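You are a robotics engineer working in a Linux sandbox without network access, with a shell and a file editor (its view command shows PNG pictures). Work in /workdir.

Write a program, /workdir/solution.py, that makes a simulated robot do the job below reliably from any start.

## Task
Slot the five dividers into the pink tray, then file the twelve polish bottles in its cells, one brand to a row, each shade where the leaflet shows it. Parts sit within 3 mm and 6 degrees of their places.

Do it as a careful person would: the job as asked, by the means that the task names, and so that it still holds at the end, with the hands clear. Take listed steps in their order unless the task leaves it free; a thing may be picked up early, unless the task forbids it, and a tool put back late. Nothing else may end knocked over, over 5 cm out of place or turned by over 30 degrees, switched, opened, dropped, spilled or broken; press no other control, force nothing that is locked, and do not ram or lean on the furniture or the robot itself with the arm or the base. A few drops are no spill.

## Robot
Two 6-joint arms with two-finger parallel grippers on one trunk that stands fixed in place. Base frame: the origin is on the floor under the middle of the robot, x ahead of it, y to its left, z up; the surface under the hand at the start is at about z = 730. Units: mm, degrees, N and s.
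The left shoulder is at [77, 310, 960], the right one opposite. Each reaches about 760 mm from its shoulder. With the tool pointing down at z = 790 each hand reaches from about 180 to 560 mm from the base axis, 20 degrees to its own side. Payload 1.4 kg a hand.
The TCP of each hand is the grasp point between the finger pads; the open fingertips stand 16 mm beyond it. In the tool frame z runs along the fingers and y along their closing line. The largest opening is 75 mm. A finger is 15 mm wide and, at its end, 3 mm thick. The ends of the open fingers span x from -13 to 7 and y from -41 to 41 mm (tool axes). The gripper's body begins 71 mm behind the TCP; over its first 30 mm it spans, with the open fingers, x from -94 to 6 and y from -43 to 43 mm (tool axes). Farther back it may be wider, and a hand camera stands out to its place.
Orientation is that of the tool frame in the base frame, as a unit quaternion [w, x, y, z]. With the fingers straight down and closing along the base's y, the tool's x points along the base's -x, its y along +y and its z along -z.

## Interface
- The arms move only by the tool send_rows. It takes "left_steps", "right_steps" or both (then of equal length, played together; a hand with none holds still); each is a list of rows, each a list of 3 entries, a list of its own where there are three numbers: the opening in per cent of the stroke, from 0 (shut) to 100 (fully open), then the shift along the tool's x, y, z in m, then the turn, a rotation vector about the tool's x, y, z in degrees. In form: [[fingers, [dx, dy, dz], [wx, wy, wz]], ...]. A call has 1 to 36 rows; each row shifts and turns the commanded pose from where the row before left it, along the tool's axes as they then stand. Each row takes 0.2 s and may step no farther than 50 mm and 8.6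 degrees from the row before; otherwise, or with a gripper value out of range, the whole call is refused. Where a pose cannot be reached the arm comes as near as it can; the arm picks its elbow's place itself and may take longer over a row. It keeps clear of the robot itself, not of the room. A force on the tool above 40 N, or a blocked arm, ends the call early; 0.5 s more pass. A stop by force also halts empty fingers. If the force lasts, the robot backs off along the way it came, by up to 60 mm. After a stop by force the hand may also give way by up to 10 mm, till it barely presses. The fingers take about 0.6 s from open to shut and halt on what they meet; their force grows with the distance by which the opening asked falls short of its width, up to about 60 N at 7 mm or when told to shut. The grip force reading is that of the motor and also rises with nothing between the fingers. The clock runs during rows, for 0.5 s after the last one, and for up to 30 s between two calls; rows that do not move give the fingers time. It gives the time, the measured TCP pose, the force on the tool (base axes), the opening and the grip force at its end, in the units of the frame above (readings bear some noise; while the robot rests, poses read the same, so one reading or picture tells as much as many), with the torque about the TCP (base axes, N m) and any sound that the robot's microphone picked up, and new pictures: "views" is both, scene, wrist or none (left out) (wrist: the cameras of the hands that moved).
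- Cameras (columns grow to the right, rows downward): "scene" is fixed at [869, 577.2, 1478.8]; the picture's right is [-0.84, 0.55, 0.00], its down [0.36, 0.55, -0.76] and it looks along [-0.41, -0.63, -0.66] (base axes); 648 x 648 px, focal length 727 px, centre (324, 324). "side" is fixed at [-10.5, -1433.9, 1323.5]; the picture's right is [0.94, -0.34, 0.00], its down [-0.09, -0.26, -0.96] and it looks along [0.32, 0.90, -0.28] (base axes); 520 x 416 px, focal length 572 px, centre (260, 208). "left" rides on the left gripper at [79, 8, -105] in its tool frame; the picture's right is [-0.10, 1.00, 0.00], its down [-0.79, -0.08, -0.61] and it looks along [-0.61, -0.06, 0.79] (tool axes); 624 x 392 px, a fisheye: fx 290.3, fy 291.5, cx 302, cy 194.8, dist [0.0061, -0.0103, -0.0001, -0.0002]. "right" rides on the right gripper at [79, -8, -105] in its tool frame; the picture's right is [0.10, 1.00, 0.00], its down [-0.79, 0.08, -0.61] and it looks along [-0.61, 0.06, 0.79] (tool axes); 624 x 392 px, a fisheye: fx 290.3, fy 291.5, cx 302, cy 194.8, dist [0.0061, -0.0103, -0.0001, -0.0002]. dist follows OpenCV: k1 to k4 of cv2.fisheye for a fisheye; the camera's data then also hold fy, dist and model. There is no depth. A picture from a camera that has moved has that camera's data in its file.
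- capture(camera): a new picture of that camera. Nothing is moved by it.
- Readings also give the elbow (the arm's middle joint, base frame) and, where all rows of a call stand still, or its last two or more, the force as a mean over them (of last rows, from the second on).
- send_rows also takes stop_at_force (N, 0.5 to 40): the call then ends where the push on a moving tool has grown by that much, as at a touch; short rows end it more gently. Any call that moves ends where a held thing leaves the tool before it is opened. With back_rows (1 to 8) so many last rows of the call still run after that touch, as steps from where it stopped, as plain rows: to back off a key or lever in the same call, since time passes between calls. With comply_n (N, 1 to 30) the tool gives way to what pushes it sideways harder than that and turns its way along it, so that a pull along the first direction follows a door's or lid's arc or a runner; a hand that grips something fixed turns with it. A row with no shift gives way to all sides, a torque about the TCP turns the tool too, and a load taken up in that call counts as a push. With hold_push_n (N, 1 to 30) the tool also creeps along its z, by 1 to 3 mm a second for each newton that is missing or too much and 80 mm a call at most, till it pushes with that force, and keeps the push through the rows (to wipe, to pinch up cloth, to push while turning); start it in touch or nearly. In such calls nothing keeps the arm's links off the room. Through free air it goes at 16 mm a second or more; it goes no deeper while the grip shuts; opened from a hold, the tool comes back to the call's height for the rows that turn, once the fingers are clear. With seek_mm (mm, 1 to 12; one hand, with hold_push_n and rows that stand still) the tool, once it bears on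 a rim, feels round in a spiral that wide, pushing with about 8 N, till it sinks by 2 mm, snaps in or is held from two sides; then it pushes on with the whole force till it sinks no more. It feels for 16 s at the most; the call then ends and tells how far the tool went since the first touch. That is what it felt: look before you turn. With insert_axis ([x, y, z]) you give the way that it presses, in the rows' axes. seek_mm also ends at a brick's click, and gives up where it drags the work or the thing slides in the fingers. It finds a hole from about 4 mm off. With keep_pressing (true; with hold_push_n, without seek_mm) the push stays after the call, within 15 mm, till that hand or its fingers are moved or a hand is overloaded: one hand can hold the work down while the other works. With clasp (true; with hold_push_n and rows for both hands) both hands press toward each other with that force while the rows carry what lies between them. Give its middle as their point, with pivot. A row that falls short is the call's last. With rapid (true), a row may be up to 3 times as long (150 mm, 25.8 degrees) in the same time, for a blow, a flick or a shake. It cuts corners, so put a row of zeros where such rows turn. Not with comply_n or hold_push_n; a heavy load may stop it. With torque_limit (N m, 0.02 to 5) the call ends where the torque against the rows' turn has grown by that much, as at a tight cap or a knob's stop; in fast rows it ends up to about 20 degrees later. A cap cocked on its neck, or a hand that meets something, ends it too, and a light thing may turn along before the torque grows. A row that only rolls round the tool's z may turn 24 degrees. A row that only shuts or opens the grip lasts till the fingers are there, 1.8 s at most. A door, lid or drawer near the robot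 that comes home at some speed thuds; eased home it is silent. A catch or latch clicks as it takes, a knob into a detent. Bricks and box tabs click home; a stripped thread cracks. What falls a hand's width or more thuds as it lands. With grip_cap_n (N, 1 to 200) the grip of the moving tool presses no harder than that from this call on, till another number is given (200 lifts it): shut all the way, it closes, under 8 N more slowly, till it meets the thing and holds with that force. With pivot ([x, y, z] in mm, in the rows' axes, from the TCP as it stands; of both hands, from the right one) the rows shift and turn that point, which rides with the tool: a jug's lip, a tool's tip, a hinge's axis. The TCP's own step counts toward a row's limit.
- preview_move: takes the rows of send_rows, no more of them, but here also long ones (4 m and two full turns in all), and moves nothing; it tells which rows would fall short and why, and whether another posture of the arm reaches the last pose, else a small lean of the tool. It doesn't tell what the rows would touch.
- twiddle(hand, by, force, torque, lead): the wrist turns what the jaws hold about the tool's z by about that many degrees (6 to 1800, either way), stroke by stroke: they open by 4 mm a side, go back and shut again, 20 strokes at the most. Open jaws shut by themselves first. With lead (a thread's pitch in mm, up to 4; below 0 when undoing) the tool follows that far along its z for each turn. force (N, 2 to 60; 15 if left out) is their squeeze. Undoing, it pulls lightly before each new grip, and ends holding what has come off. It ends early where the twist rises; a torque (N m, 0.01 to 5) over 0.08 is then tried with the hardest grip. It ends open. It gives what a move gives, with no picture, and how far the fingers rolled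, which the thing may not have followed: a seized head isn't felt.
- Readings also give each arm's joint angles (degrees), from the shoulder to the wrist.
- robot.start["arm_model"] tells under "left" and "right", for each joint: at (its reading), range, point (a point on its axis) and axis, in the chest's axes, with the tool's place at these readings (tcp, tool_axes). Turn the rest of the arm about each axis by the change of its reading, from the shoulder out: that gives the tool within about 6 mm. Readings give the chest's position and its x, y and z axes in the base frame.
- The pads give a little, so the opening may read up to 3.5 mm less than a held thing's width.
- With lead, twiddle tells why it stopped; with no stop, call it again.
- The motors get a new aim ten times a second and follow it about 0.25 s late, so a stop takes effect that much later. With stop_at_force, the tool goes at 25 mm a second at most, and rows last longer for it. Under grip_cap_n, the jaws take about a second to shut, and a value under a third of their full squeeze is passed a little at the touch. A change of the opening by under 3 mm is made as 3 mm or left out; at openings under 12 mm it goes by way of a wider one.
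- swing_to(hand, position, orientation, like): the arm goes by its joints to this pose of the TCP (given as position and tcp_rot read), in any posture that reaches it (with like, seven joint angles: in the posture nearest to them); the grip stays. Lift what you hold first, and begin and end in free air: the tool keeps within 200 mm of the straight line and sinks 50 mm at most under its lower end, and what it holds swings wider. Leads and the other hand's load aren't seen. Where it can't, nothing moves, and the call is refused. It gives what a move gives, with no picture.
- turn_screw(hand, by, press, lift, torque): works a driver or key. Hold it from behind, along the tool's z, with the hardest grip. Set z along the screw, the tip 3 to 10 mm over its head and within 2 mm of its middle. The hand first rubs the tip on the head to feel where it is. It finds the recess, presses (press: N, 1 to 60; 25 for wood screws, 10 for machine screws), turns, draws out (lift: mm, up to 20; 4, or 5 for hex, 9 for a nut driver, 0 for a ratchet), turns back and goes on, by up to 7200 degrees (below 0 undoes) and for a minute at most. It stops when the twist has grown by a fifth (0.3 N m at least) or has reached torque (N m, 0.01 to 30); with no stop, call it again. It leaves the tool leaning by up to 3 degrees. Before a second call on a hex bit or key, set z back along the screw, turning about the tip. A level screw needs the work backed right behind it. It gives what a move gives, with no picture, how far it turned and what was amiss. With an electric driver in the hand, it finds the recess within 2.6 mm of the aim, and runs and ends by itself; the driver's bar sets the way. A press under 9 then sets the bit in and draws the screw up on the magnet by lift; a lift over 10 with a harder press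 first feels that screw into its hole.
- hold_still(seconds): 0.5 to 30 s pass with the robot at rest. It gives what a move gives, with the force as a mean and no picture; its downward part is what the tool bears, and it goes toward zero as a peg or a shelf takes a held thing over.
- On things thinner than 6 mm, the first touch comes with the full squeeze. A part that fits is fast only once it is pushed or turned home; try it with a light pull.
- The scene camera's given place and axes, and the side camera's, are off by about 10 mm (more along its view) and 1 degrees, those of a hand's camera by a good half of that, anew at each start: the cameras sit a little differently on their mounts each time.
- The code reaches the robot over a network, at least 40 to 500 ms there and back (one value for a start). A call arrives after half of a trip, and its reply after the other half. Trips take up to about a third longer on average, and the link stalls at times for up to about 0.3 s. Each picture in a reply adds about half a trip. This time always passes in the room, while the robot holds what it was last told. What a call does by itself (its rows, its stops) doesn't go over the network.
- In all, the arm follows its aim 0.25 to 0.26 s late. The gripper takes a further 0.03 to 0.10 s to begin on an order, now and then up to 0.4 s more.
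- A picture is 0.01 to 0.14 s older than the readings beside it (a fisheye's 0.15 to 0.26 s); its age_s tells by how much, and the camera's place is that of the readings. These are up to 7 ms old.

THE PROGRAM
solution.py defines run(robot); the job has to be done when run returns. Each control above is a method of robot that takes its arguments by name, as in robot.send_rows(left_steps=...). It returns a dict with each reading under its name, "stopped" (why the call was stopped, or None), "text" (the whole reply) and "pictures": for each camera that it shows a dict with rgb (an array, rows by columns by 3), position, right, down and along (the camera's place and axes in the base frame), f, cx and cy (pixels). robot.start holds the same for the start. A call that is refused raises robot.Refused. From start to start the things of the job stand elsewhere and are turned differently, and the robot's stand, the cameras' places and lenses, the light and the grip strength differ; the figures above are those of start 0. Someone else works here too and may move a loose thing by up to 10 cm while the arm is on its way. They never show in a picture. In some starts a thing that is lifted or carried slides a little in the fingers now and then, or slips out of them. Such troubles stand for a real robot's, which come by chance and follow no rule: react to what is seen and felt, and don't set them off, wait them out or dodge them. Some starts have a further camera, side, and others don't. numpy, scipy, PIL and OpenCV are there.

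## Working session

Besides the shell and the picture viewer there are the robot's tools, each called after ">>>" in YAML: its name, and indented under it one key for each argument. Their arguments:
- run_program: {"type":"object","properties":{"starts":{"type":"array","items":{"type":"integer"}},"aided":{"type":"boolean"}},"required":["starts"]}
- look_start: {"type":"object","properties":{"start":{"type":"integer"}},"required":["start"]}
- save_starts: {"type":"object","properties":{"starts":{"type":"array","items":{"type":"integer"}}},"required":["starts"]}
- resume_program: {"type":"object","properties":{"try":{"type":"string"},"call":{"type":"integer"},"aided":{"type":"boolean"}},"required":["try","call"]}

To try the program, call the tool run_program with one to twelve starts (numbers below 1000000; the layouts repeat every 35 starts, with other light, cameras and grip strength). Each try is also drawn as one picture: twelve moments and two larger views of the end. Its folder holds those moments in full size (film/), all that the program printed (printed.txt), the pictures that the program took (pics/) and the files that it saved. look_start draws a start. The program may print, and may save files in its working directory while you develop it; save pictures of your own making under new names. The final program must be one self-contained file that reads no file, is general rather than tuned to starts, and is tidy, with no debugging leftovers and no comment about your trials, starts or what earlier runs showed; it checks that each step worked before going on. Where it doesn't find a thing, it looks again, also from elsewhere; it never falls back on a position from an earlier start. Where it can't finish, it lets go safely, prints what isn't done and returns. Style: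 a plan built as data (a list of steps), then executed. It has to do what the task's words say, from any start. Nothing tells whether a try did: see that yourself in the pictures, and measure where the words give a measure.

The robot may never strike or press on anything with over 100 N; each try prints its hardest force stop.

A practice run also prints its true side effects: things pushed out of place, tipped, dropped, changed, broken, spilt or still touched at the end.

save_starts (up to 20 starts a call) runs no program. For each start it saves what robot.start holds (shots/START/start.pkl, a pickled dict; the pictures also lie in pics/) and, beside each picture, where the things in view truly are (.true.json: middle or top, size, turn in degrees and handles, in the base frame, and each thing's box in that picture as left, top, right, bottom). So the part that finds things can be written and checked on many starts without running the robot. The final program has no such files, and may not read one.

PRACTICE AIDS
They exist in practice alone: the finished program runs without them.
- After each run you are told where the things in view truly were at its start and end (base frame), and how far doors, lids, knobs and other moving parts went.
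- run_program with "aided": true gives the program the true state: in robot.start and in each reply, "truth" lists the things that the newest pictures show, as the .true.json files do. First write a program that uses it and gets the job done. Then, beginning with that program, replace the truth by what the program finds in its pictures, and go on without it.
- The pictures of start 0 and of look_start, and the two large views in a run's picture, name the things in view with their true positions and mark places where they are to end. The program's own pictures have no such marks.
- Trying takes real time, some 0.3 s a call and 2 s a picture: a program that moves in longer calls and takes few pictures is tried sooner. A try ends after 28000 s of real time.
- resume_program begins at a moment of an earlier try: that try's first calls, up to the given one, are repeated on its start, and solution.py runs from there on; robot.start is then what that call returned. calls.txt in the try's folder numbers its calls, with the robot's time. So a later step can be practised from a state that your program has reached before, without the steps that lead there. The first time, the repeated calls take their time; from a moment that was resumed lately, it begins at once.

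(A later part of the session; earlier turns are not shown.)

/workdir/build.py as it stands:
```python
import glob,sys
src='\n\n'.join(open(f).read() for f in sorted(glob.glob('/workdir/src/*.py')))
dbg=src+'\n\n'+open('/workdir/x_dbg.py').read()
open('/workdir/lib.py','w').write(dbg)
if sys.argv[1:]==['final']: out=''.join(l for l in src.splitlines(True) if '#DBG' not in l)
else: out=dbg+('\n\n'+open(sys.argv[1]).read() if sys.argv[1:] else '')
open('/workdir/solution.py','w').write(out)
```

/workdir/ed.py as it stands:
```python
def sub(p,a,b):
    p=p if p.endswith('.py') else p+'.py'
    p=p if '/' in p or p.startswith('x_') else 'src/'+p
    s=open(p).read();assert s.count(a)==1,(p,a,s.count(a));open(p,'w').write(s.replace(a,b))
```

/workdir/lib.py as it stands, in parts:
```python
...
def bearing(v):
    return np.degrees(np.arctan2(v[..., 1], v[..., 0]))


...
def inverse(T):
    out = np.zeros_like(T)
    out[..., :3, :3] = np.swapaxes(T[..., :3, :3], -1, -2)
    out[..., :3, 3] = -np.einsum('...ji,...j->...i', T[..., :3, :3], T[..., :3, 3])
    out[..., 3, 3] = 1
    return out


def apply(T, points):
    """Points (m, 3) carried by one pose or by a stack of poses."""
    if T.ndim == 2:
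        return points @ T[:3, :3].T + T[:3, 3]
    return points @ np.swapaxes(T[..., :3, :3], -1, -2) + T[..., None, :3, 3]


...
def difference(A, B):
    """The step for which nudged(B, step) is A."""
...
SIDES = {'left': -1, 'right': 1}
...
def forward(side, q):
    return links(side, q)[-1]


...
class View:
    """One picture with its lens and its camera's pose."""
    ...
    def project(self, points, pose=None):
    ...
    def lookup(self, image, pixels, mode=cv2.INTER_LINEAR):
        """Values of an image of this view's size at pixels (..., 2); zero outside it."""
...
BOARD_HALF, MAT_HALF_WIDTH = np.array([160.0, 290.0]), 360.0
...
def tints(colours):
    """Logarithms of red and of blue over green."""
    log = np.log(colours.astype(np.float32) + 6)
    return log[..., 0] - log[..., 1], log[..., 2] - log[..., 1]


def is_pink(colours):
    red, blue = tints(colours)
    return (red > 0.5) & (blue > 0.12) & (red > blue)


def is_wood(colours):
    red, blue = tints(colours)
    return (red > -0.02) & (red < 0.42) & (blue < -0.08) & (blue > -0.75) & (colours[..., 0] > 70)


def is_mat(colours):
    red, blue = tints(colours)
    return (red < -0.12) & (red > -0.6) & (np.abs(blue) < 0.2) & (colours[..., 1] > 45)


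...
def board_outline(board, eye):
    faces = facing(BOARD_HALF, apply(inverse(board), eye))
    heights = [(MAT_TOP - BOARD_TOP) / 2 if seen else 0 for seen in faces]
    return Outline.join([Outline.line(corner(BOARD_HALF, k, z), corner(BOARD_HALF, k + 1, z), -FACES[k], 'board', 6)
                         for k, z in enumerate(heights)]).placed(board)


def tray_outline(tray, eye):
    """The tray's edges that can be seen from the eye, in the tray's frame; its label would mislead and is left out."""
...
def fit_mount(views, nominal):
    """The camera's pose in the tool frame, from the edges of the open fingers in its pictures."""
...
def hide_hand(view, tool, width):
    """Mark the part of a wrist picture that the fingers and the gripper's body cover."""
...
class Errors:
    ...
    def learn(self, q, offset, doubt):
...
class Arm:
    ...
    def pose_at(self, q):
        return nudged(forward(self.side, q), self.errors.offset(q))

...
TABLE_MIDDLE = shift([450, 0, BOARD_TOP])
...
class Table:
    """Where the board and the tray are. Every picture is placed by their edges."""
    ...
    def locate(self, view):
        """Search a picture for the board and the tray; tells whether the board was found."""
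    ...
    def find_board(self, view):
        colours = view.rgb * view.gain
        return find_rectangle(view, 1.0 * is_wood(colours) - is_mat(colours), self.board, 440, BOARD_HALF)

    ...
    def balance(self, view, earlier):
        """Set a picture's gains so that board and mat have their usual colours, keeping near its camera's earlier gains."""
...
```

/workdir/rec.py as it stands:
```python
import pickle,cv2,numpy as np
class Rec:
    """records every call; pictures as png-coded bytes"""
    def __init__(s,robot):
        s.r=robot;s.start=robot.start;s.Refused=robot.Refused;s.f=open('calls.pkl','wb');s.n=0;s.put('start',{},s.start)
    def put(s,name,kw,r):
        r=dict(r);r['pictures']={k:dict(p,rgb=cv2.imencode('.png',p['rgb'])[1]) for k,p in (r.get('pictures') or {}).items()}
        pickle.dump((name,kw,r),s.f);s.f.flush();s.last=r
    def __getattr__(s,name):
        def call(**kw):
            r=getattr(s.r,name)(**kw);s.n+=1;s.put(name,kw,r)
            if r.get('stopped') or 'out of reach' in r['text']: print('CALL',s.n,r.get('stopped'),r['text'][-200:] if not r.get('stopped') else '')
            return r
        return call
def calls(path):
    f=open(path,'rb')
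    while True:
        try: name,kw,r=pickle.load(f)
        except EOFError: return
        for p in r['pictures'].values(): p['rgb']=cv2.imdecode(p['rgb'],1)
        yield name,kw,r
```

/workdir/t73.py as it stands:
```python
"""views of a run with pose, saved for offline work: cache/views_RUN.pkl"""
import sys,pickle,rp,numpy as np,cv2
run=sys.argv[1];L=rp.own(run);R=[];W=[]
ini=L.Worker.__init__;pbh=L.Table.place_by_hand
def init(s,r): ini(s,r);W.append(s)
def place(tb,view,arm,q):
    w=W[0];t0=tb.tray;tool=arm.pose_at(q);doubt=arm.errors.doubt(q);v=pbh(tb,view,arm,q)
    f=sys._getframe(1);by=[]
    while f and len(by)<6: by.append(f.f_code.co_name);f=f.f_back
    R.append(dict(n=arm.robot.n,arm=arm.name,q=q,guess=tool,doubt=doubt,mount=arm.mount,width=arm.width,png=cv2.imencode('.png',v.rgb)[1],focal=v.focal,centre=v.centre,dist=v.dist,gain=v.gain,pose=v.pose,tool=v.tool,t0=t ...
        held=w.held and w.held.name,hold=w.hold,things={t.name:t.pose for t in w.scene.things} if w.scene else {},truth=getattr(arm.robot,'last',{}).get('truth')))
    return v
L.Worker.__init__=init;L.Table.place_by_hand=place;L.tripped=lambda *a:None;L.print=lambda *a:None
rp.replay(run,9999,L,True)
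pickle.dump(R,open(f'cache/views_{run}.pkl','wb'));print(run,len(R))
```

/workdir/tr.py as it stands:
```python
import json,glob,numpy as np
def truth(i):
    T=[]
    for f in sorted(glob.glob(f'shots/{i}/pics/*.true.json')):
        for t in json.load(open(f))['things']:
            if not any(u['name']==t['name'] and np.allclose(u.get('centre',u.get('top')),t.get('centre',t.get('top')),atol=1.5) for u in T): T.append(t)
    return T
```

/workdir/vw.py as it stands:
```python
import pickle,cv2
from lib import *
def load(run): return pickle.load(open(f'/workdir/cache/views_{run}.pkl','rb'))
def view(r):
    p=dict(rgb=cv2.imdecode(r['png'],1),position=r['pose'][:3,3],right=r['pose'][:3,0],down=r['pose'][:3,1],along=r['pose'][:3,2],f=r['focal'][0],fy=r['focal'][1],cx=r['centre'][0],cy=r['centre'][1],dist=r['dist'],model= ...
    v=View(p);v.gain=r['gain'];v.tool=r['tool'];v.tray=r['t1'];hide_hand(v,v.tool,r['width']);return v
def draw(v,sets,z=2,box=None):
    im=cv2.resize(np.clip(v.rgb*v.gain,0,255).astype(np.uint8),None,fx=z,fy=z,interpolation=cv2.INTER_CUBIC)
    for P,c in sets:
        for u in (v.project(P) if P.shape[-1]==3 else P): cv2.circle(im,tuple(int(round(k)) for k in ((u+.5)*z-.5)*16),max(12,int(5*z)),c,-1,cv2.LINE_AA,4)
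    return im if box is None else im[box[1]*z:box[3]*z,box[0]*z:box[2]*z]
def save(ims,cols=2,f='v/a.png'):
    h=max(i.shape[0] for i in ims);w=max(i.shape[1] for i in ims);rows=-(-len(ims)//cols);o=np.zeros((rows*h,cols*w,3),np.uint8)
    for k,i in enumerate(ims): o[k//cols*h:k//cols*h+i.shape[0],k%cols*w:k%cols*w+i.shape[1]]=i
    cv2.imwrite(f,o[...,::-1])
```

```bash
cd /workdir; export OMP_NUM_THREADS=1 OPENBLAS_NUM_THREADS=1; ./lg 032_start367 0 28; ./lg 032_start367 69 200 | tail -30; time python3 t73.py 032_start367; cat rp.py; ls runs/032_start367 runs/032_start367/pics | head -70
```

```text
28 MOVE long divider 1 right 1.4 grip [-22.8 0 28] [0.1 0 -1] to [478.3 -136 740] [0 0 1]
69 recognise red [-0.8 1 0 0 0 0] 0.48 278
69 recognise grey [-0.1 -1.4 0 0 0 0] 0.48 483
69 recognise pink [0 1.3 0 0 0 0] 0.52 278
69 recognise blue [-0.7 0.1 0 0 0 0] 0.50 175
69 recognise orange [0.3 -0.9 0 0 0 0] 0.47 336
69 recognise white [3.8 0.8 0 0 0 0] 0.09 35
69 recognise purple [0.4 -0.5 0 0 0 0] 0.67 435
69 recognise green [-0.4 -3.5 0 0 0 0] 0.39 233
69 recognise yellow [0.7 -1.5 0 0 0 0] 0.62 211
69 recognise teal [-0.4 0.5 0 0 0 0] 0.79 160
69 recognise brown [2.6 -3.7 -4.7 0.1 1.2 0] 0.65 154
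69 recognise black [0.1 0.4 0 0 0 0] 0.50 137
94 recognise short divider 1 [0 0 0 0 0 0] 0.76 212
94 recognise short divider 2 [0.2 0.4 0 0 0 0] 0.70 245
94 recognise short divider 3 [0 0.2 0 0 0 -0.1] 0.76 265
94 recognise red [0 0 0 0 0 0] 0.36 423
94 recognise grey [0.1 0.1 0 0 0 0] 0.53 548
94 recognise pink [0.1 0 0 0 0 0] 0.60 364
94 recognise blue [-0.1 0 0 0 0 0] 0.55 218
94 recognise orange [0.6 -0.8 0 0 0 0] 0.63 458
94 recognise white [3.8 0.8 0 0 0 0] 0.09 35
94 recognise purple [0.1 0.1 0 0 0 0] 0.75 517
94 recognise green [-0.2 0.1 0 0 0 0] 0.33 298
94 recognise yellow [0.1 0.3 0 0 0 0] 0.57 306
94 recognise teal [0.2 -0.1 0 0 0 0] 0.76 224
94 recognise brown [-0.4 -0.3 0 0 0 0] 0.52 318
94 recognise black [-0.3 0 0 0 0 0] 0.55 198
94 FAILED is_seated long divider 2 False
032_start367 40
"""replay a recorded run through the current lib; returns the worker at call n"""
import os;os.environ.setdefault('OMP_NUM_THREADS','1');os.environ.setdefault('OPENBLAS_NUM_THREADS','1')
import sys,numpy as np
from rec import calls
class End(BaseException): pass
class Fake:
    class Refused(Exception): pass
    def __init__(s,path,stop):
        s.it=calls(path);s.start=next(s.it)[2];s.n=0;s.stop=stop;s.last=s.start
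    def __getattr__(s,name):
        def call(**kw):
            if s.n>=s.stop: raise End(name,kw)
            try: nm,k,r=next(s.it)
            except StopIteration: raise End(name,kw)
            if nm!=name: print('DIVERGED at',s.n+1,nm,name);raise End(name,kw)
            s.n+=1;s.last=r;s.kw=k
            return r
        return call
def replay(run,stop,L=None,quiet=False):
    if L is None: import lib as L
    f=Fake(f'/workdir/runs/{run}/calls.pkl',stop);keep=[]
    init=L.Worker.__init__
    def grab(s,r): init(s,r);keep.append(s)
    L.Worker.__init__=grab;L.debug=lambda r:r;L.finish=lambda w:None
    L.log=(lambda *a:None) if quiet else (lambda *a:print(f.n,*a))
    frames=[]
    try: L.run(f)
    except End:
        tb=sys.exc_info()[2]
        while tb: frames.append(tb.tb_frame);tb=tb.tb_next
    L.Worker.__init__=init
    w=keep[0];w.frames={fr.f_code.co_name:dict(fr.f_locals) for fr in frames}
    return w
def own(run):
    """the library as that run had it"""
    import importlib.util as u
    s=u.spec_from_file_location('own',f'/workdir/runs/{run}/solution.py');m=u.module_from_spec(s);sys.modules['own']=m;s.loader.exec_module(m);return m
runs/032_start367:
calls.pkl
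calls.txt
end.pkl
film
film.png
log.txt
pics
printed.txt
solution.py

runs/032_start367/pics:
000_left.json
000_left.png
000_right.json
000_right.png
000_scene.json
000_scene.png
000_side.json
000_side.png
003_scene.json
003_scene.png
006_left.json
006_left.png
008_left.json
008_left.png
011_left.json
011_left.png
013_left.json
013_left.png
016_left.json
016_left.png
018_left.json
018_left.png
023_right.json
023_right.png
025_right.json
025_right.png
028_right.json
028_right.png
030_right.json
030_right.png
033_right.json
033_right.png
035_right.json
035_right.png
040_right.json
040_right.png
046_right.json
046_right.png
049_right.json
049_right.png
055_right.json
055_right.png
059_right.json
059_right.png
061_right.json
061_right.png
064_right.json
064_right.png
066_right.json
066_right.png
069_right.json
069_right.png
071_right.json
071_right.png
075_left.json
075_left.png
078_left.json
078_left.png
real	0m38.839s
user	0m39.055s
sys	0m0.516s
```

View /workdir/runs/032_start367/film.png

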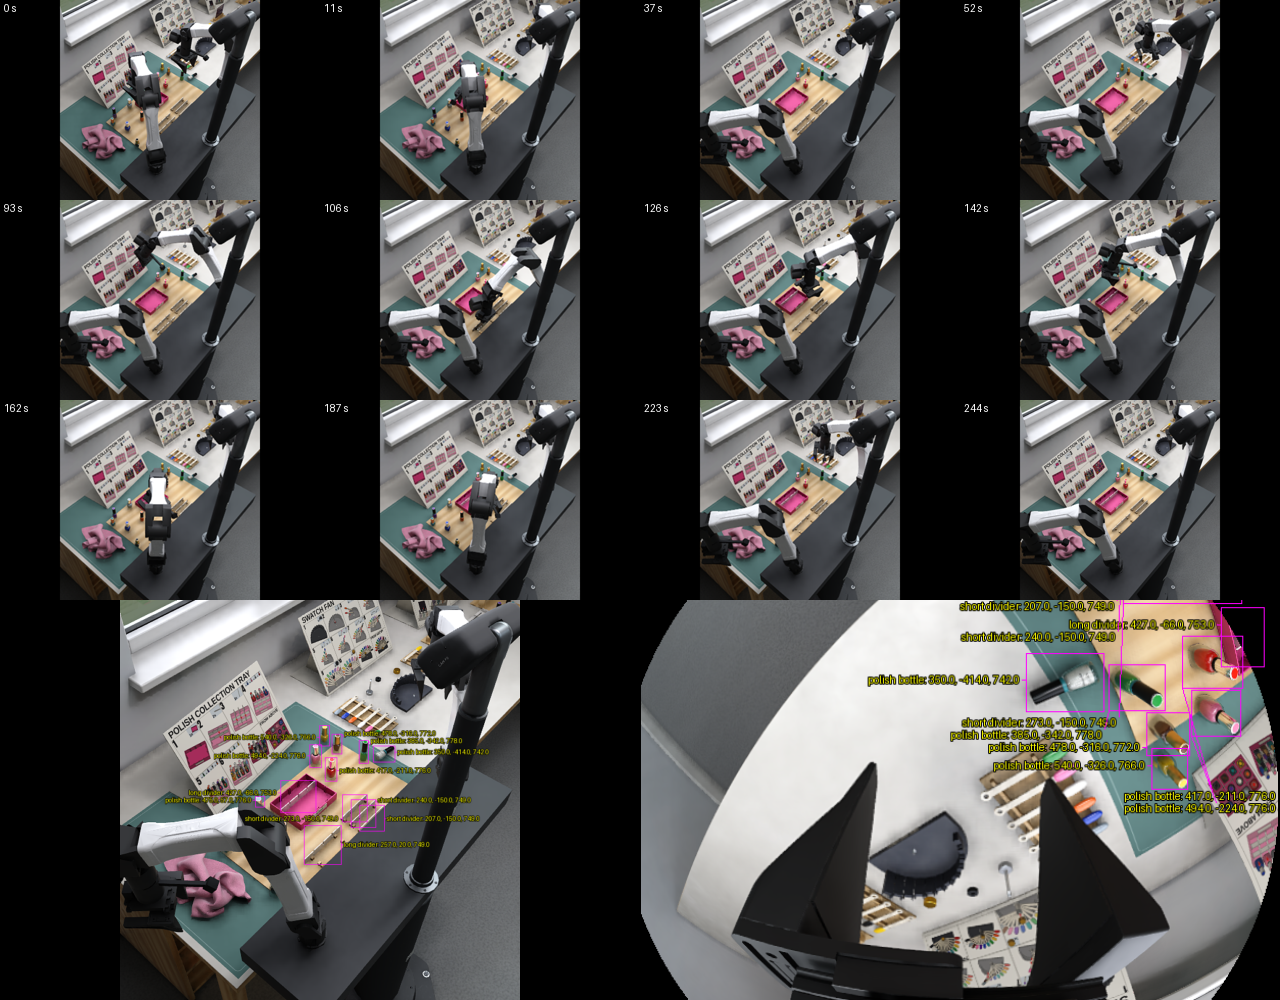

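```bash
cd /workdir; export OMP_NUM_THREADS=1 OPENBLAS_NUM_THREADS=1; cat > t130.py <<'E'
import sys,pickle,cv2,numpy as np
from lib import *
from rec import calls
import vw
np.set_printoptions(precision=1,suppress=True,linewidth=200)
it=calls('runs/032_start367/calls.pkl');start=next(it)[2]
pics=[start['pictures']['scene']]
for nm,k,r in it:
    if nm=='capture' and k['camera']=='scene': pics.append(r['pictures']['scene']);break
ims=[]
for p in pics:
    t=Table(None);v=View(p);ok=t.locate(v);print(ok,v.match,t.board[:3,3],bearing(t.board[:3,0]),t.tray[:3,3],v.gain)
    ims.append(vw.draw(v,[(board_outline(t.board,v.eye).points,(255,0,0)),(apply(t.tray,tray_outline(t.tray,v.eye).points),(0,0,255))],1))
vw.save(ims)
E
python3 t130.py; cat runs/032_start367/printed.txt; head -5 runs/032_start367/calls.txt | cut -c1-250
```

```text
False {'board': Match(found=np.int64(123), expected=np.int64(298)), 'tray': Match(found=np.int64(12), expected=np.int64(181)), 'ridge': Match(found=np.int64(0), expected=np.int64(0))} [402.  -52.2 736. ] -3.0000000000000004 [ 436.1 -148.3  736. ] [1.2 1.2 1.1]
False {'board': Match(found=np.int64(122), expected=np.int64(298)), 'tray': Match(found=np.int64(181), expected=np.int64(181)), 'ridge': Match(found=np.int64(0), expected=np.int64(0))} [402. -52. 736.] -3.0000000000000004 [460.7 -55.6 736. ] [1.1 1.1 1. ]
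Not in place: long divider 2, short divider 1, short divider 2, short divider 3, red, grey, pink, blue, orange, white, purple, green, yellow, teal, brown, black
1 1.9 s swing_to
2 3.4 s swing_to
3 3.9 s capture
4 10.6 s send_rows
5 10.9 s capture
```

View /workdir/v/a.png

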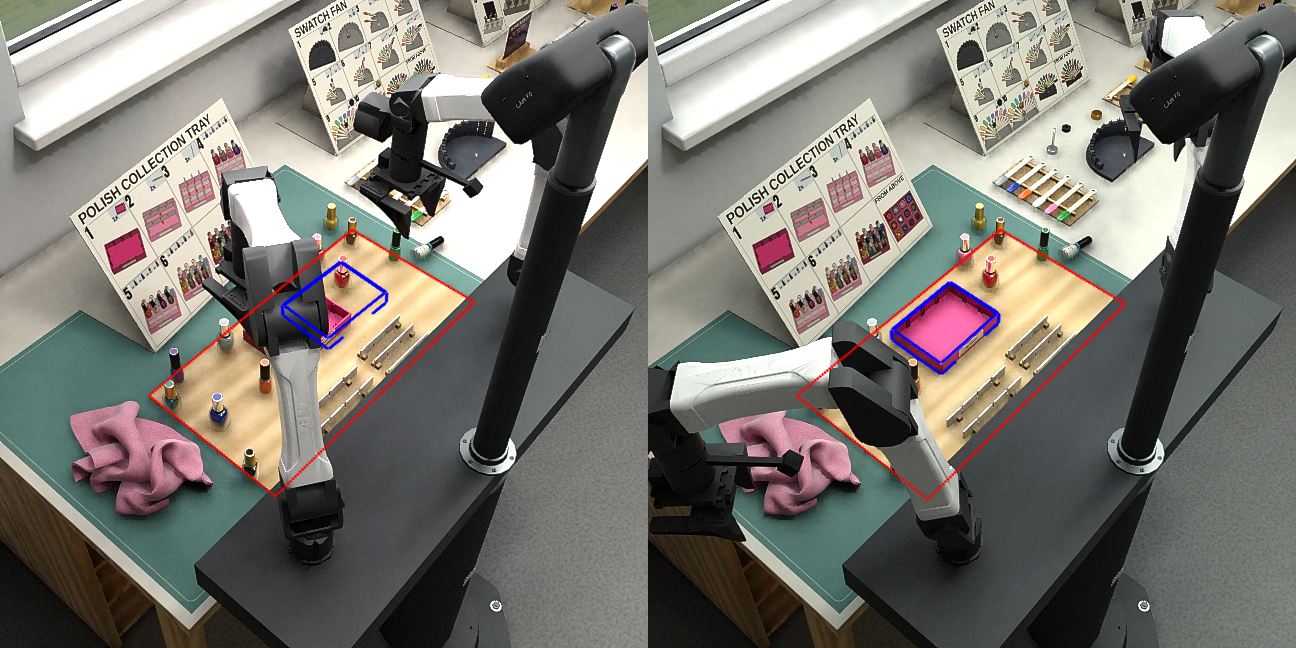

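```bash
cd /workdir; export OMP_NUM_THREADS=1 OPENBLAS_NUM_THREADS=1; cat > t131.py <<'E'
import sys,numpy as np,vw
from lib import *
np.set_printoptions(precision=1,suppress=True,linewidth=200)
R=vw.load(sys.argv[1]);a,b=map(int,sys.argv[2:4]);ims=[]
for r in R[a:b]:
    v=vw.view(r);print(r['n'],r['arm'],difference(r['tool'],forward(SIDES[r['arm']],r['q'])),difference(r['t1'],r['board'])[[0,1,5]])
    ims.append(vw.draw(v,[(board_outline(r['board'],v.eye).points,(255,0,0)),(apply(r['t1'],tray_outline(r['t1'],v.eye).points),(0,0,255))],1))
vw.save(ims,3)
E
python3 t131.py 032_start367 0 12
```

```text
15 left [70.7 25.6 -4.   3.   2.1 -7.1] [59.7 -2.5 -0.1]
15 left [69.7 25.8 -2.6  2.8  2.8 -7.2] [60.1 -4.3 -0.1]
15 left [71.3 11.6 -2.8  0.8  4.  -7. ] [60.4 -1.8 -0.3]
15 left [67.7 10.9 -7.   2.5  3.8 -7.1] [60.6 -0.9 -0.1]
15 left [ 68.2  17.9 -10.9   3.4   2.   -7.2] [60.6 -1.5 -0.1]
15 left [ 65.7  14.4 -13.6   5.3   3.2  -6.8] [60.6 -1.5 -0.1]
28 right [ 49.9 -67.    1.2  -1.3  -0.6  -2.4] [ 56.1 -84.1  -0. ]
28 right [ 40.3 -63.4  -0.9  -0.9  -0.7  -2.7] [ 55.8 -83.9  -0.1]
28 right [ 40.3 -66.2  -2.7  -0.5   0.1  -2.6] [ 56.4 -84.    0. ]
28 right [ 40.4 -72.3  -1.7  -0.8   0.1  -2.8] [ 56.1 -83.7   0.1]
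28 right [ 47.5 -75.3  -0.9  -0.9  -0.3  -2.6] [ 55.8 -83.    0.2]
28 right [ 45.9 -75.6  -0.4  -0.9  -0.3  -2.8] [ 55.8 -83.    0.2]
```

View /workdir/v/a.png

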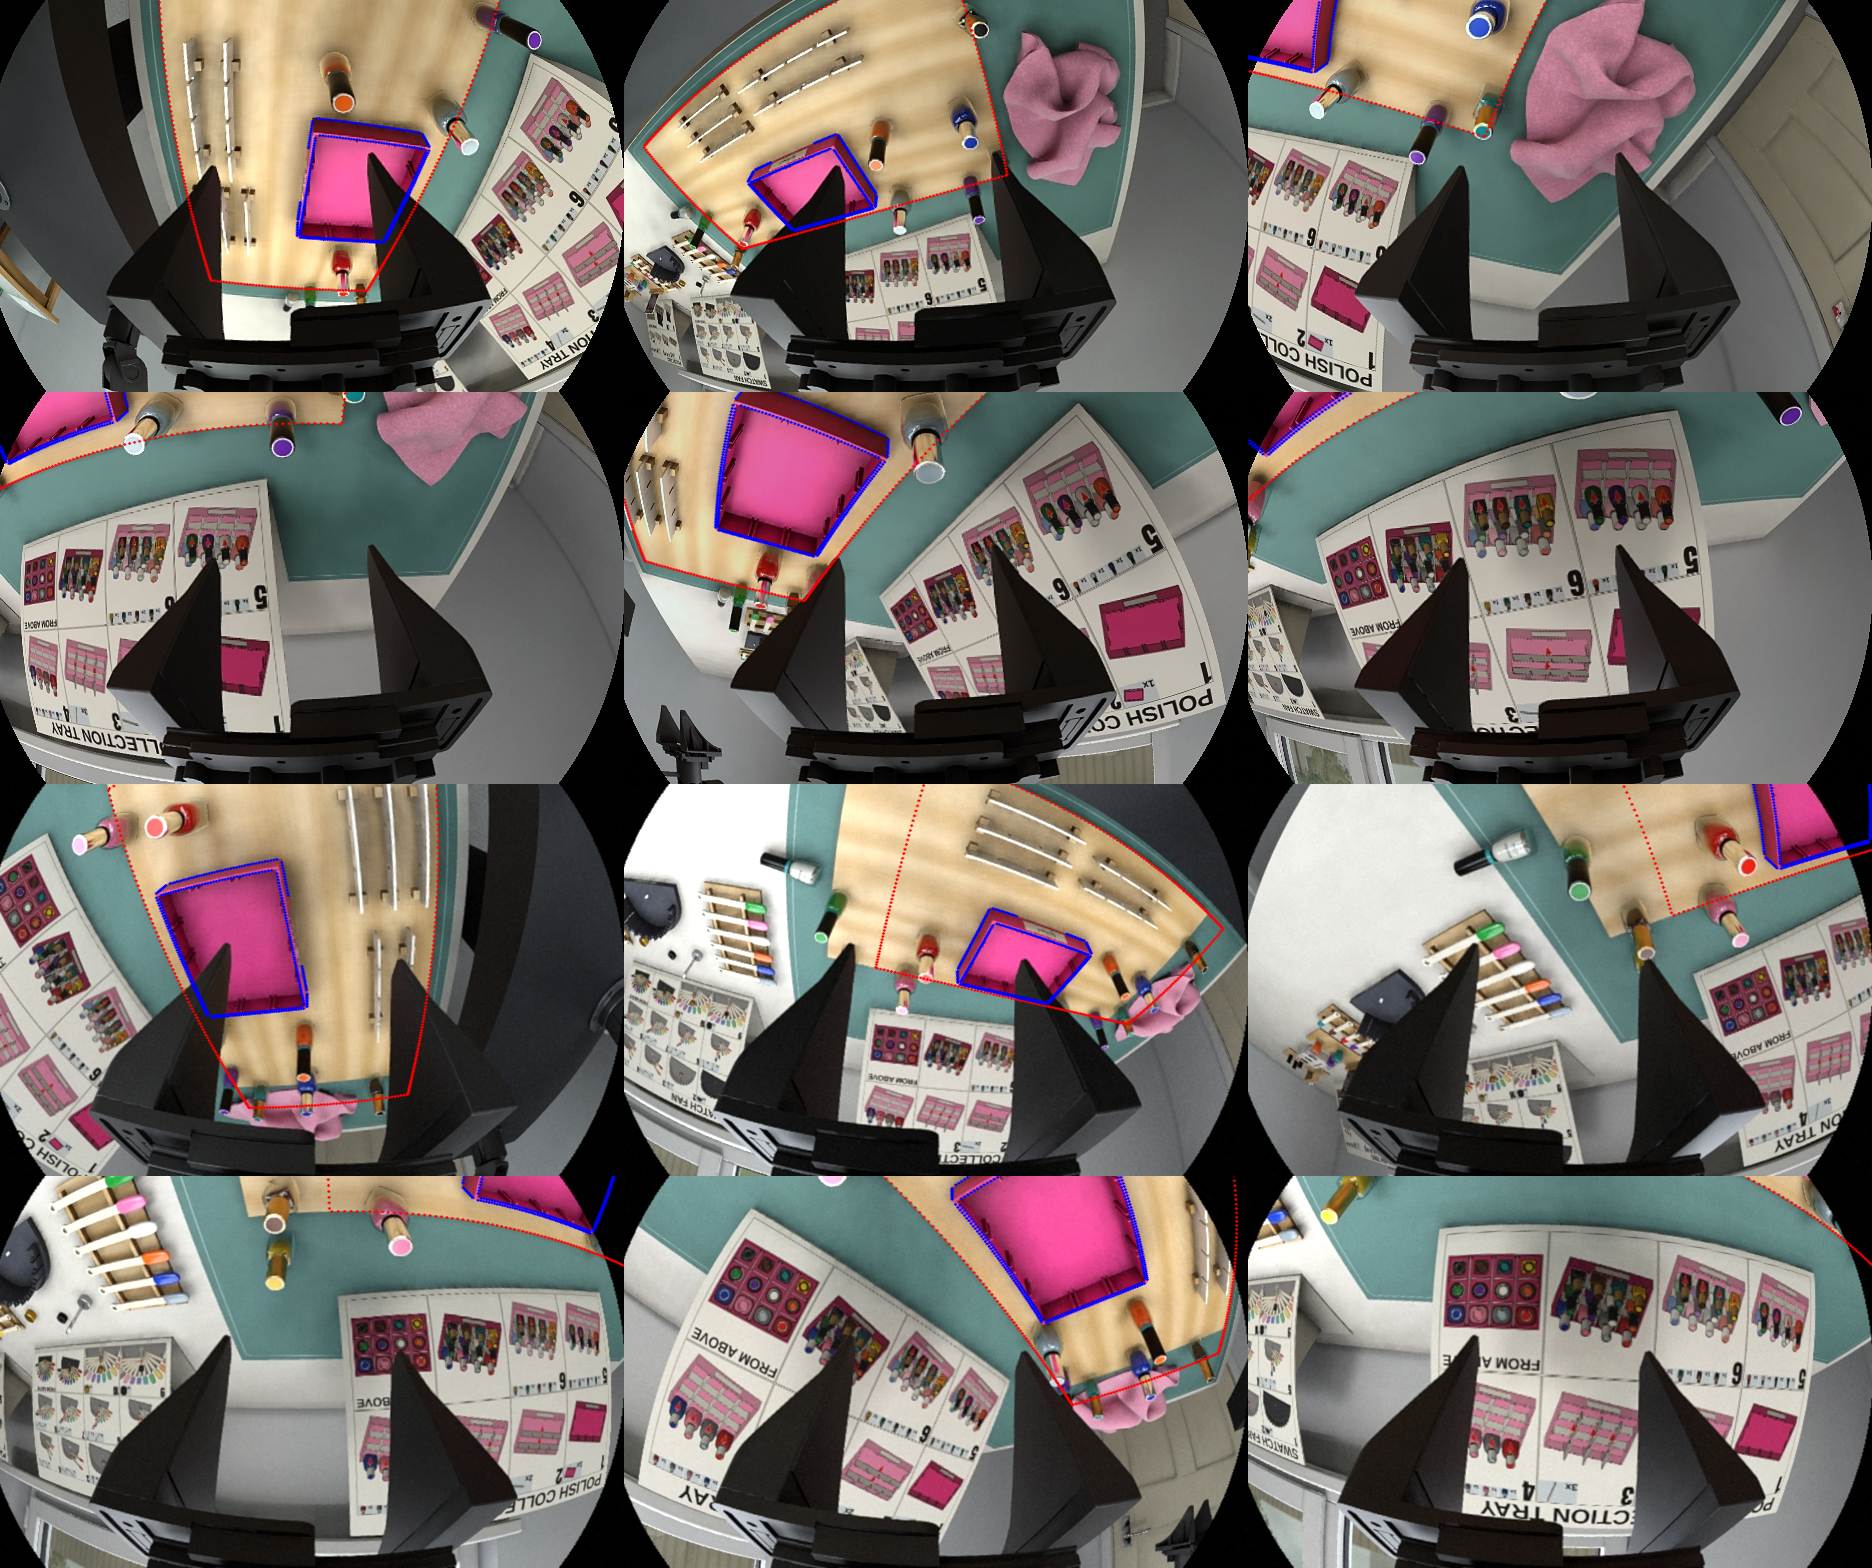

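```bash
cd /workdir; export OMP_NUM_THREADS=1 OPENBLAS_NUM_THREADS=1; rm -rf src_bak10; cp -r src src_bak10; cat ed.py; cat > e19.py <<'E'
from ed import sub
sub('f_table','''def find_rectangle(view, votes, around, span, half):
    """Pose of the rectangle, near a pose and at its height, whose pixels have more votes than its surroundings."""''',
'''def find_rectangle(views, vote, around, span, half):
    """Pose of the rectangle, near a pose and at its height, whose colours get more votes than those of its surroundings."""''')
sub('f_table','''    votes = np.float32(votes * view.clear)
''','''    votes = [np.float32(np.dstack([vote(view.rgb * view.gain) * view.clear, view.clear])) for view in views]
''')
sub('f_table','''        flat = view.lookup(votes, view.project(apply(plane, points))).reshape(len(steps), -1)
''','''        total, count = sum(view.lookup(cast, view.project(apply(plane, points))) for view, cast in zip(views, votes)).T
        flat = (total / np.maximum(count, 1)).reshape(len(steps), -1)
''')
sub('f_table','''        red = tints(view.rgb)[0]
        self.board = find_rectangle(view, np.clip(red - np.median(red), -0.25, 0.15), TABLE_MIDDLE, 600, BOARD_HALF)
        self.tray = self.board
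        self.balance(view, [])
        self.board = self.find_board(view)
''','''        usual = np.median(tints(view.rgb)[0])
        self.board = find_rectangle([view], lambda colours: np.clip(tints(colours)[0] - usual, -0.25, 0.15), TABLE_MIDDLE, 600, BOARD_HALF)
        self.tray = self.board
        self.balance(view, [])
        self.board = self.find_board([view])
''')
sub('f_table','''    def find_board(self, view):
        colours = view.rgb * view.gain
        return find_rectangle(view, 1.0 * is_wood(colours) - is_mat(colours), self.board, 440, BOARD_HALF)
''','''    def find_board(self, views):
        return find_rectangle(views, lambda colours: 1.0 * is_wood(colours) - is_mat(colours), self.board, 440, BOARD_HALF)
''')
sub('f_table','''find_rectangle(view, is_pink(view.rgb * view.gain), self.board @ rise''','''find_rectangle([view], is_pink, self.board @ rise''')
sub('f_table','''    def place_by_hand(self, view, arm, q):
        """Place a picture that an arm took at these joint angles, and teach the arm where its hand was."""
        tool = arm.pose_at(q)
        guess = view.pose = tool @ arm.mount
        hide_hand(view, tool, arm.width)
        self.balance(view, arm.gains)
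        to_eye''','''    def place_by_motors(self, view, arm, q):
        """Set the pose of a picture by the joint angles at which an arm took it; returns the hand's."""
        tool = arm.pose_at(q)
        view.pose = tool @ arm.mount
        hide_hand(view, tool, arm.width)
        self.balance(view, arm.gains)
        return tool

    def introduce(self, arm, pictures):
        """Learn from an arm's first pictures, all taken together, how its camera sits and roughly where the board is for it."""
        views = [copy.copy(view) for view, _ in pictures]
        arm.mount = fit_mount(views, arm.mount)
        tools = [self.place_by_motors(view, arm, q) for view, (_, q) in zip(views, pictures)]
        correction = self.board @ inverse(self.find_board(views))
        arm.gains = []
        arm.errors.learn(pictures[0][1], difference(correction @ tools[0], tools[0]), np.diag([10, 10, 8, 1.5, 1.5, 1.5]) ** 2)

    def place_by_hand(self, view, arm, q):
        """Place a picture that an arm took at these joint angles, and teach the arm where its hand was."""
        tool, guess = self.place_by_motors(view, arm, q), view.pose
        to_eye''')
sub('f_table','''        if not arm.errors.records:
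            guess = self.board @ inverse(self.find_board(view)) @ guess
            doubt = np.diag([20.0, 20, 15, 3, 3, 3]) ** 2
''','')
sub('o_worker','''                arm.mount = fit_mount([view for view, _ in pictures], arm.mount)
''','''                self.table.introduce(arm, pictures)
''')
E
python3 e19.py; python3 build.py; ls runs | tr '\n' ' '; cat sv.py
```

```text
def sub(p,a,b):
    p=p if p.endswith('.py') else p+'.py'
    p=p if '/' in p or p.startswith('x_') else 'src/'+p
    s=open(p).read();assert s.count(a)==1,(p,a,s.count(a));open(p,'w').write(s.replace(a,b))
003_start4 004_start0 005_start2 006_start15 007_start15 007_start26 008_start101 008_start102 008_start105 008_start109 008_start110 008_start111 008_start117 008_start124 009_start0 009_start2 009_start24 009_start4 010_start2 010_start24 010_start4 011_start24 011_start4 012_start4 013_start4 014_start24 014_start4 015_start24 015_start4 015_start7 016_start2 017_start2 017_start6 018_start0 018_start1 018_start10 018_start12 018_start13 018_start19 018_start20 018_start21 018_start27 018_start3 018_start5 018_start7 019_start29 019_start30 019_start32 020_start11 020_start14 020_start16 020_start17 020_start23 020_start25 020_start26 020_start33 020_start34 020_start4 020_start8 020_start9 021_start0 021_start4 022_start0 022_start4 023_start0 023_start17 023_start26 023_start4 024_start0 024_start17 024_start26 024_start4 024_start5 024_start8 025_start17 025_start26 026_start0 026_start1 026_start12 026_start19 026_start5 026_start8 027_start0 027_start1 027_start21 027_start29 027_start6 027_start8 028_start365 028_start368 028_start372 028_start374 028_start378 028_start381 029_start374 030_start352 030_start353 030_start354 030_start355 030_start368 030_start381 031_start355 031_start357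 031_start359 031_start360 031_start361 031_start368 032_start362 032_start363 032_start364 032_start366 032_start367 032_start369 import pickle,glob,os
from lib import *
from rec import calls
from tr import truth
class Rb:
    def __init__(s,st): s.start=st
def have(): return sorted({int(p.split('start')[1]) for p in glob.glob('runs/01[789]_start*')+glob.glob('runs/020_start*') if os.path.exists(p+'/calls.pkl')})
def survey(s,fresh=False):
    f=f'cache/sv{s}.pkl'
    if fresh or not os.path.exists(f):
        os.makedirs('cache',exist_ok=True)
        C=calls(sorted(glob.glob(f'runs/01[789]_start{s}/calls.pkl')+glob.glob(f'runs/020_start{s}/calls.pkl'))[-1]);st=next(C)[2];A={h:Arm(Rb(st),h) for h in SIDES};tb=Table(None);raw={h:[] for h in SIDES};V=[]
        scene=View(st['pictures']['scene']);scene.h='scene';tb.locate(scene)
        for n,kw,r in C:
            if n=='capture':
                c=kw['camera'];v=View(r['pictures'][c])
                if c=='scene': tb.locate(v);v.h='scene';scene=v
                else: raw[c].append((v,A[c].link.copy()))
            else:
                for h in SIDES:
                    if h+'_steps' in kw or kw.get('hand')==h: A[h].read(r)
        for h,a in A.items():
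            a.mount=fit_mount([v for v,q in raw[h]],a.mount)
            for v,q in raw[h]: tb.place_by_hand(v,a,q);v.h=h;V.append(v)
            a.robot=None
        pickle.dump((tb,V+[scene],list(A.values())),open(f,'wb'))
    tb,V,A=pickle.load(open(f,'rb'))
    T=truth(s%35);o=np.array(min(t['centre'] for t in T if t['name']=='long divider'))
    M=tb.board@inverse(shift([o[0]+125,o[1]-85,BOARD_TOP]))
    for t in T: t['c']=apply(M,np.array(t['centre']));t['y']=t['yaw']+bearing(M[:3,0])
    return tb,V,A,T
if __name__=='__main__':
    for s in have():
        tb,V,A,T=survey(s,True);print(s,' '.join('%s%.2f/%.2f'%('' if getattr(v,'placed',1) else '!',v.match['board'].share,v.match['tray'].share) for v in V),tb.board[:2,3].round(),bearing(tb.board[:3,0]).round(1))
```

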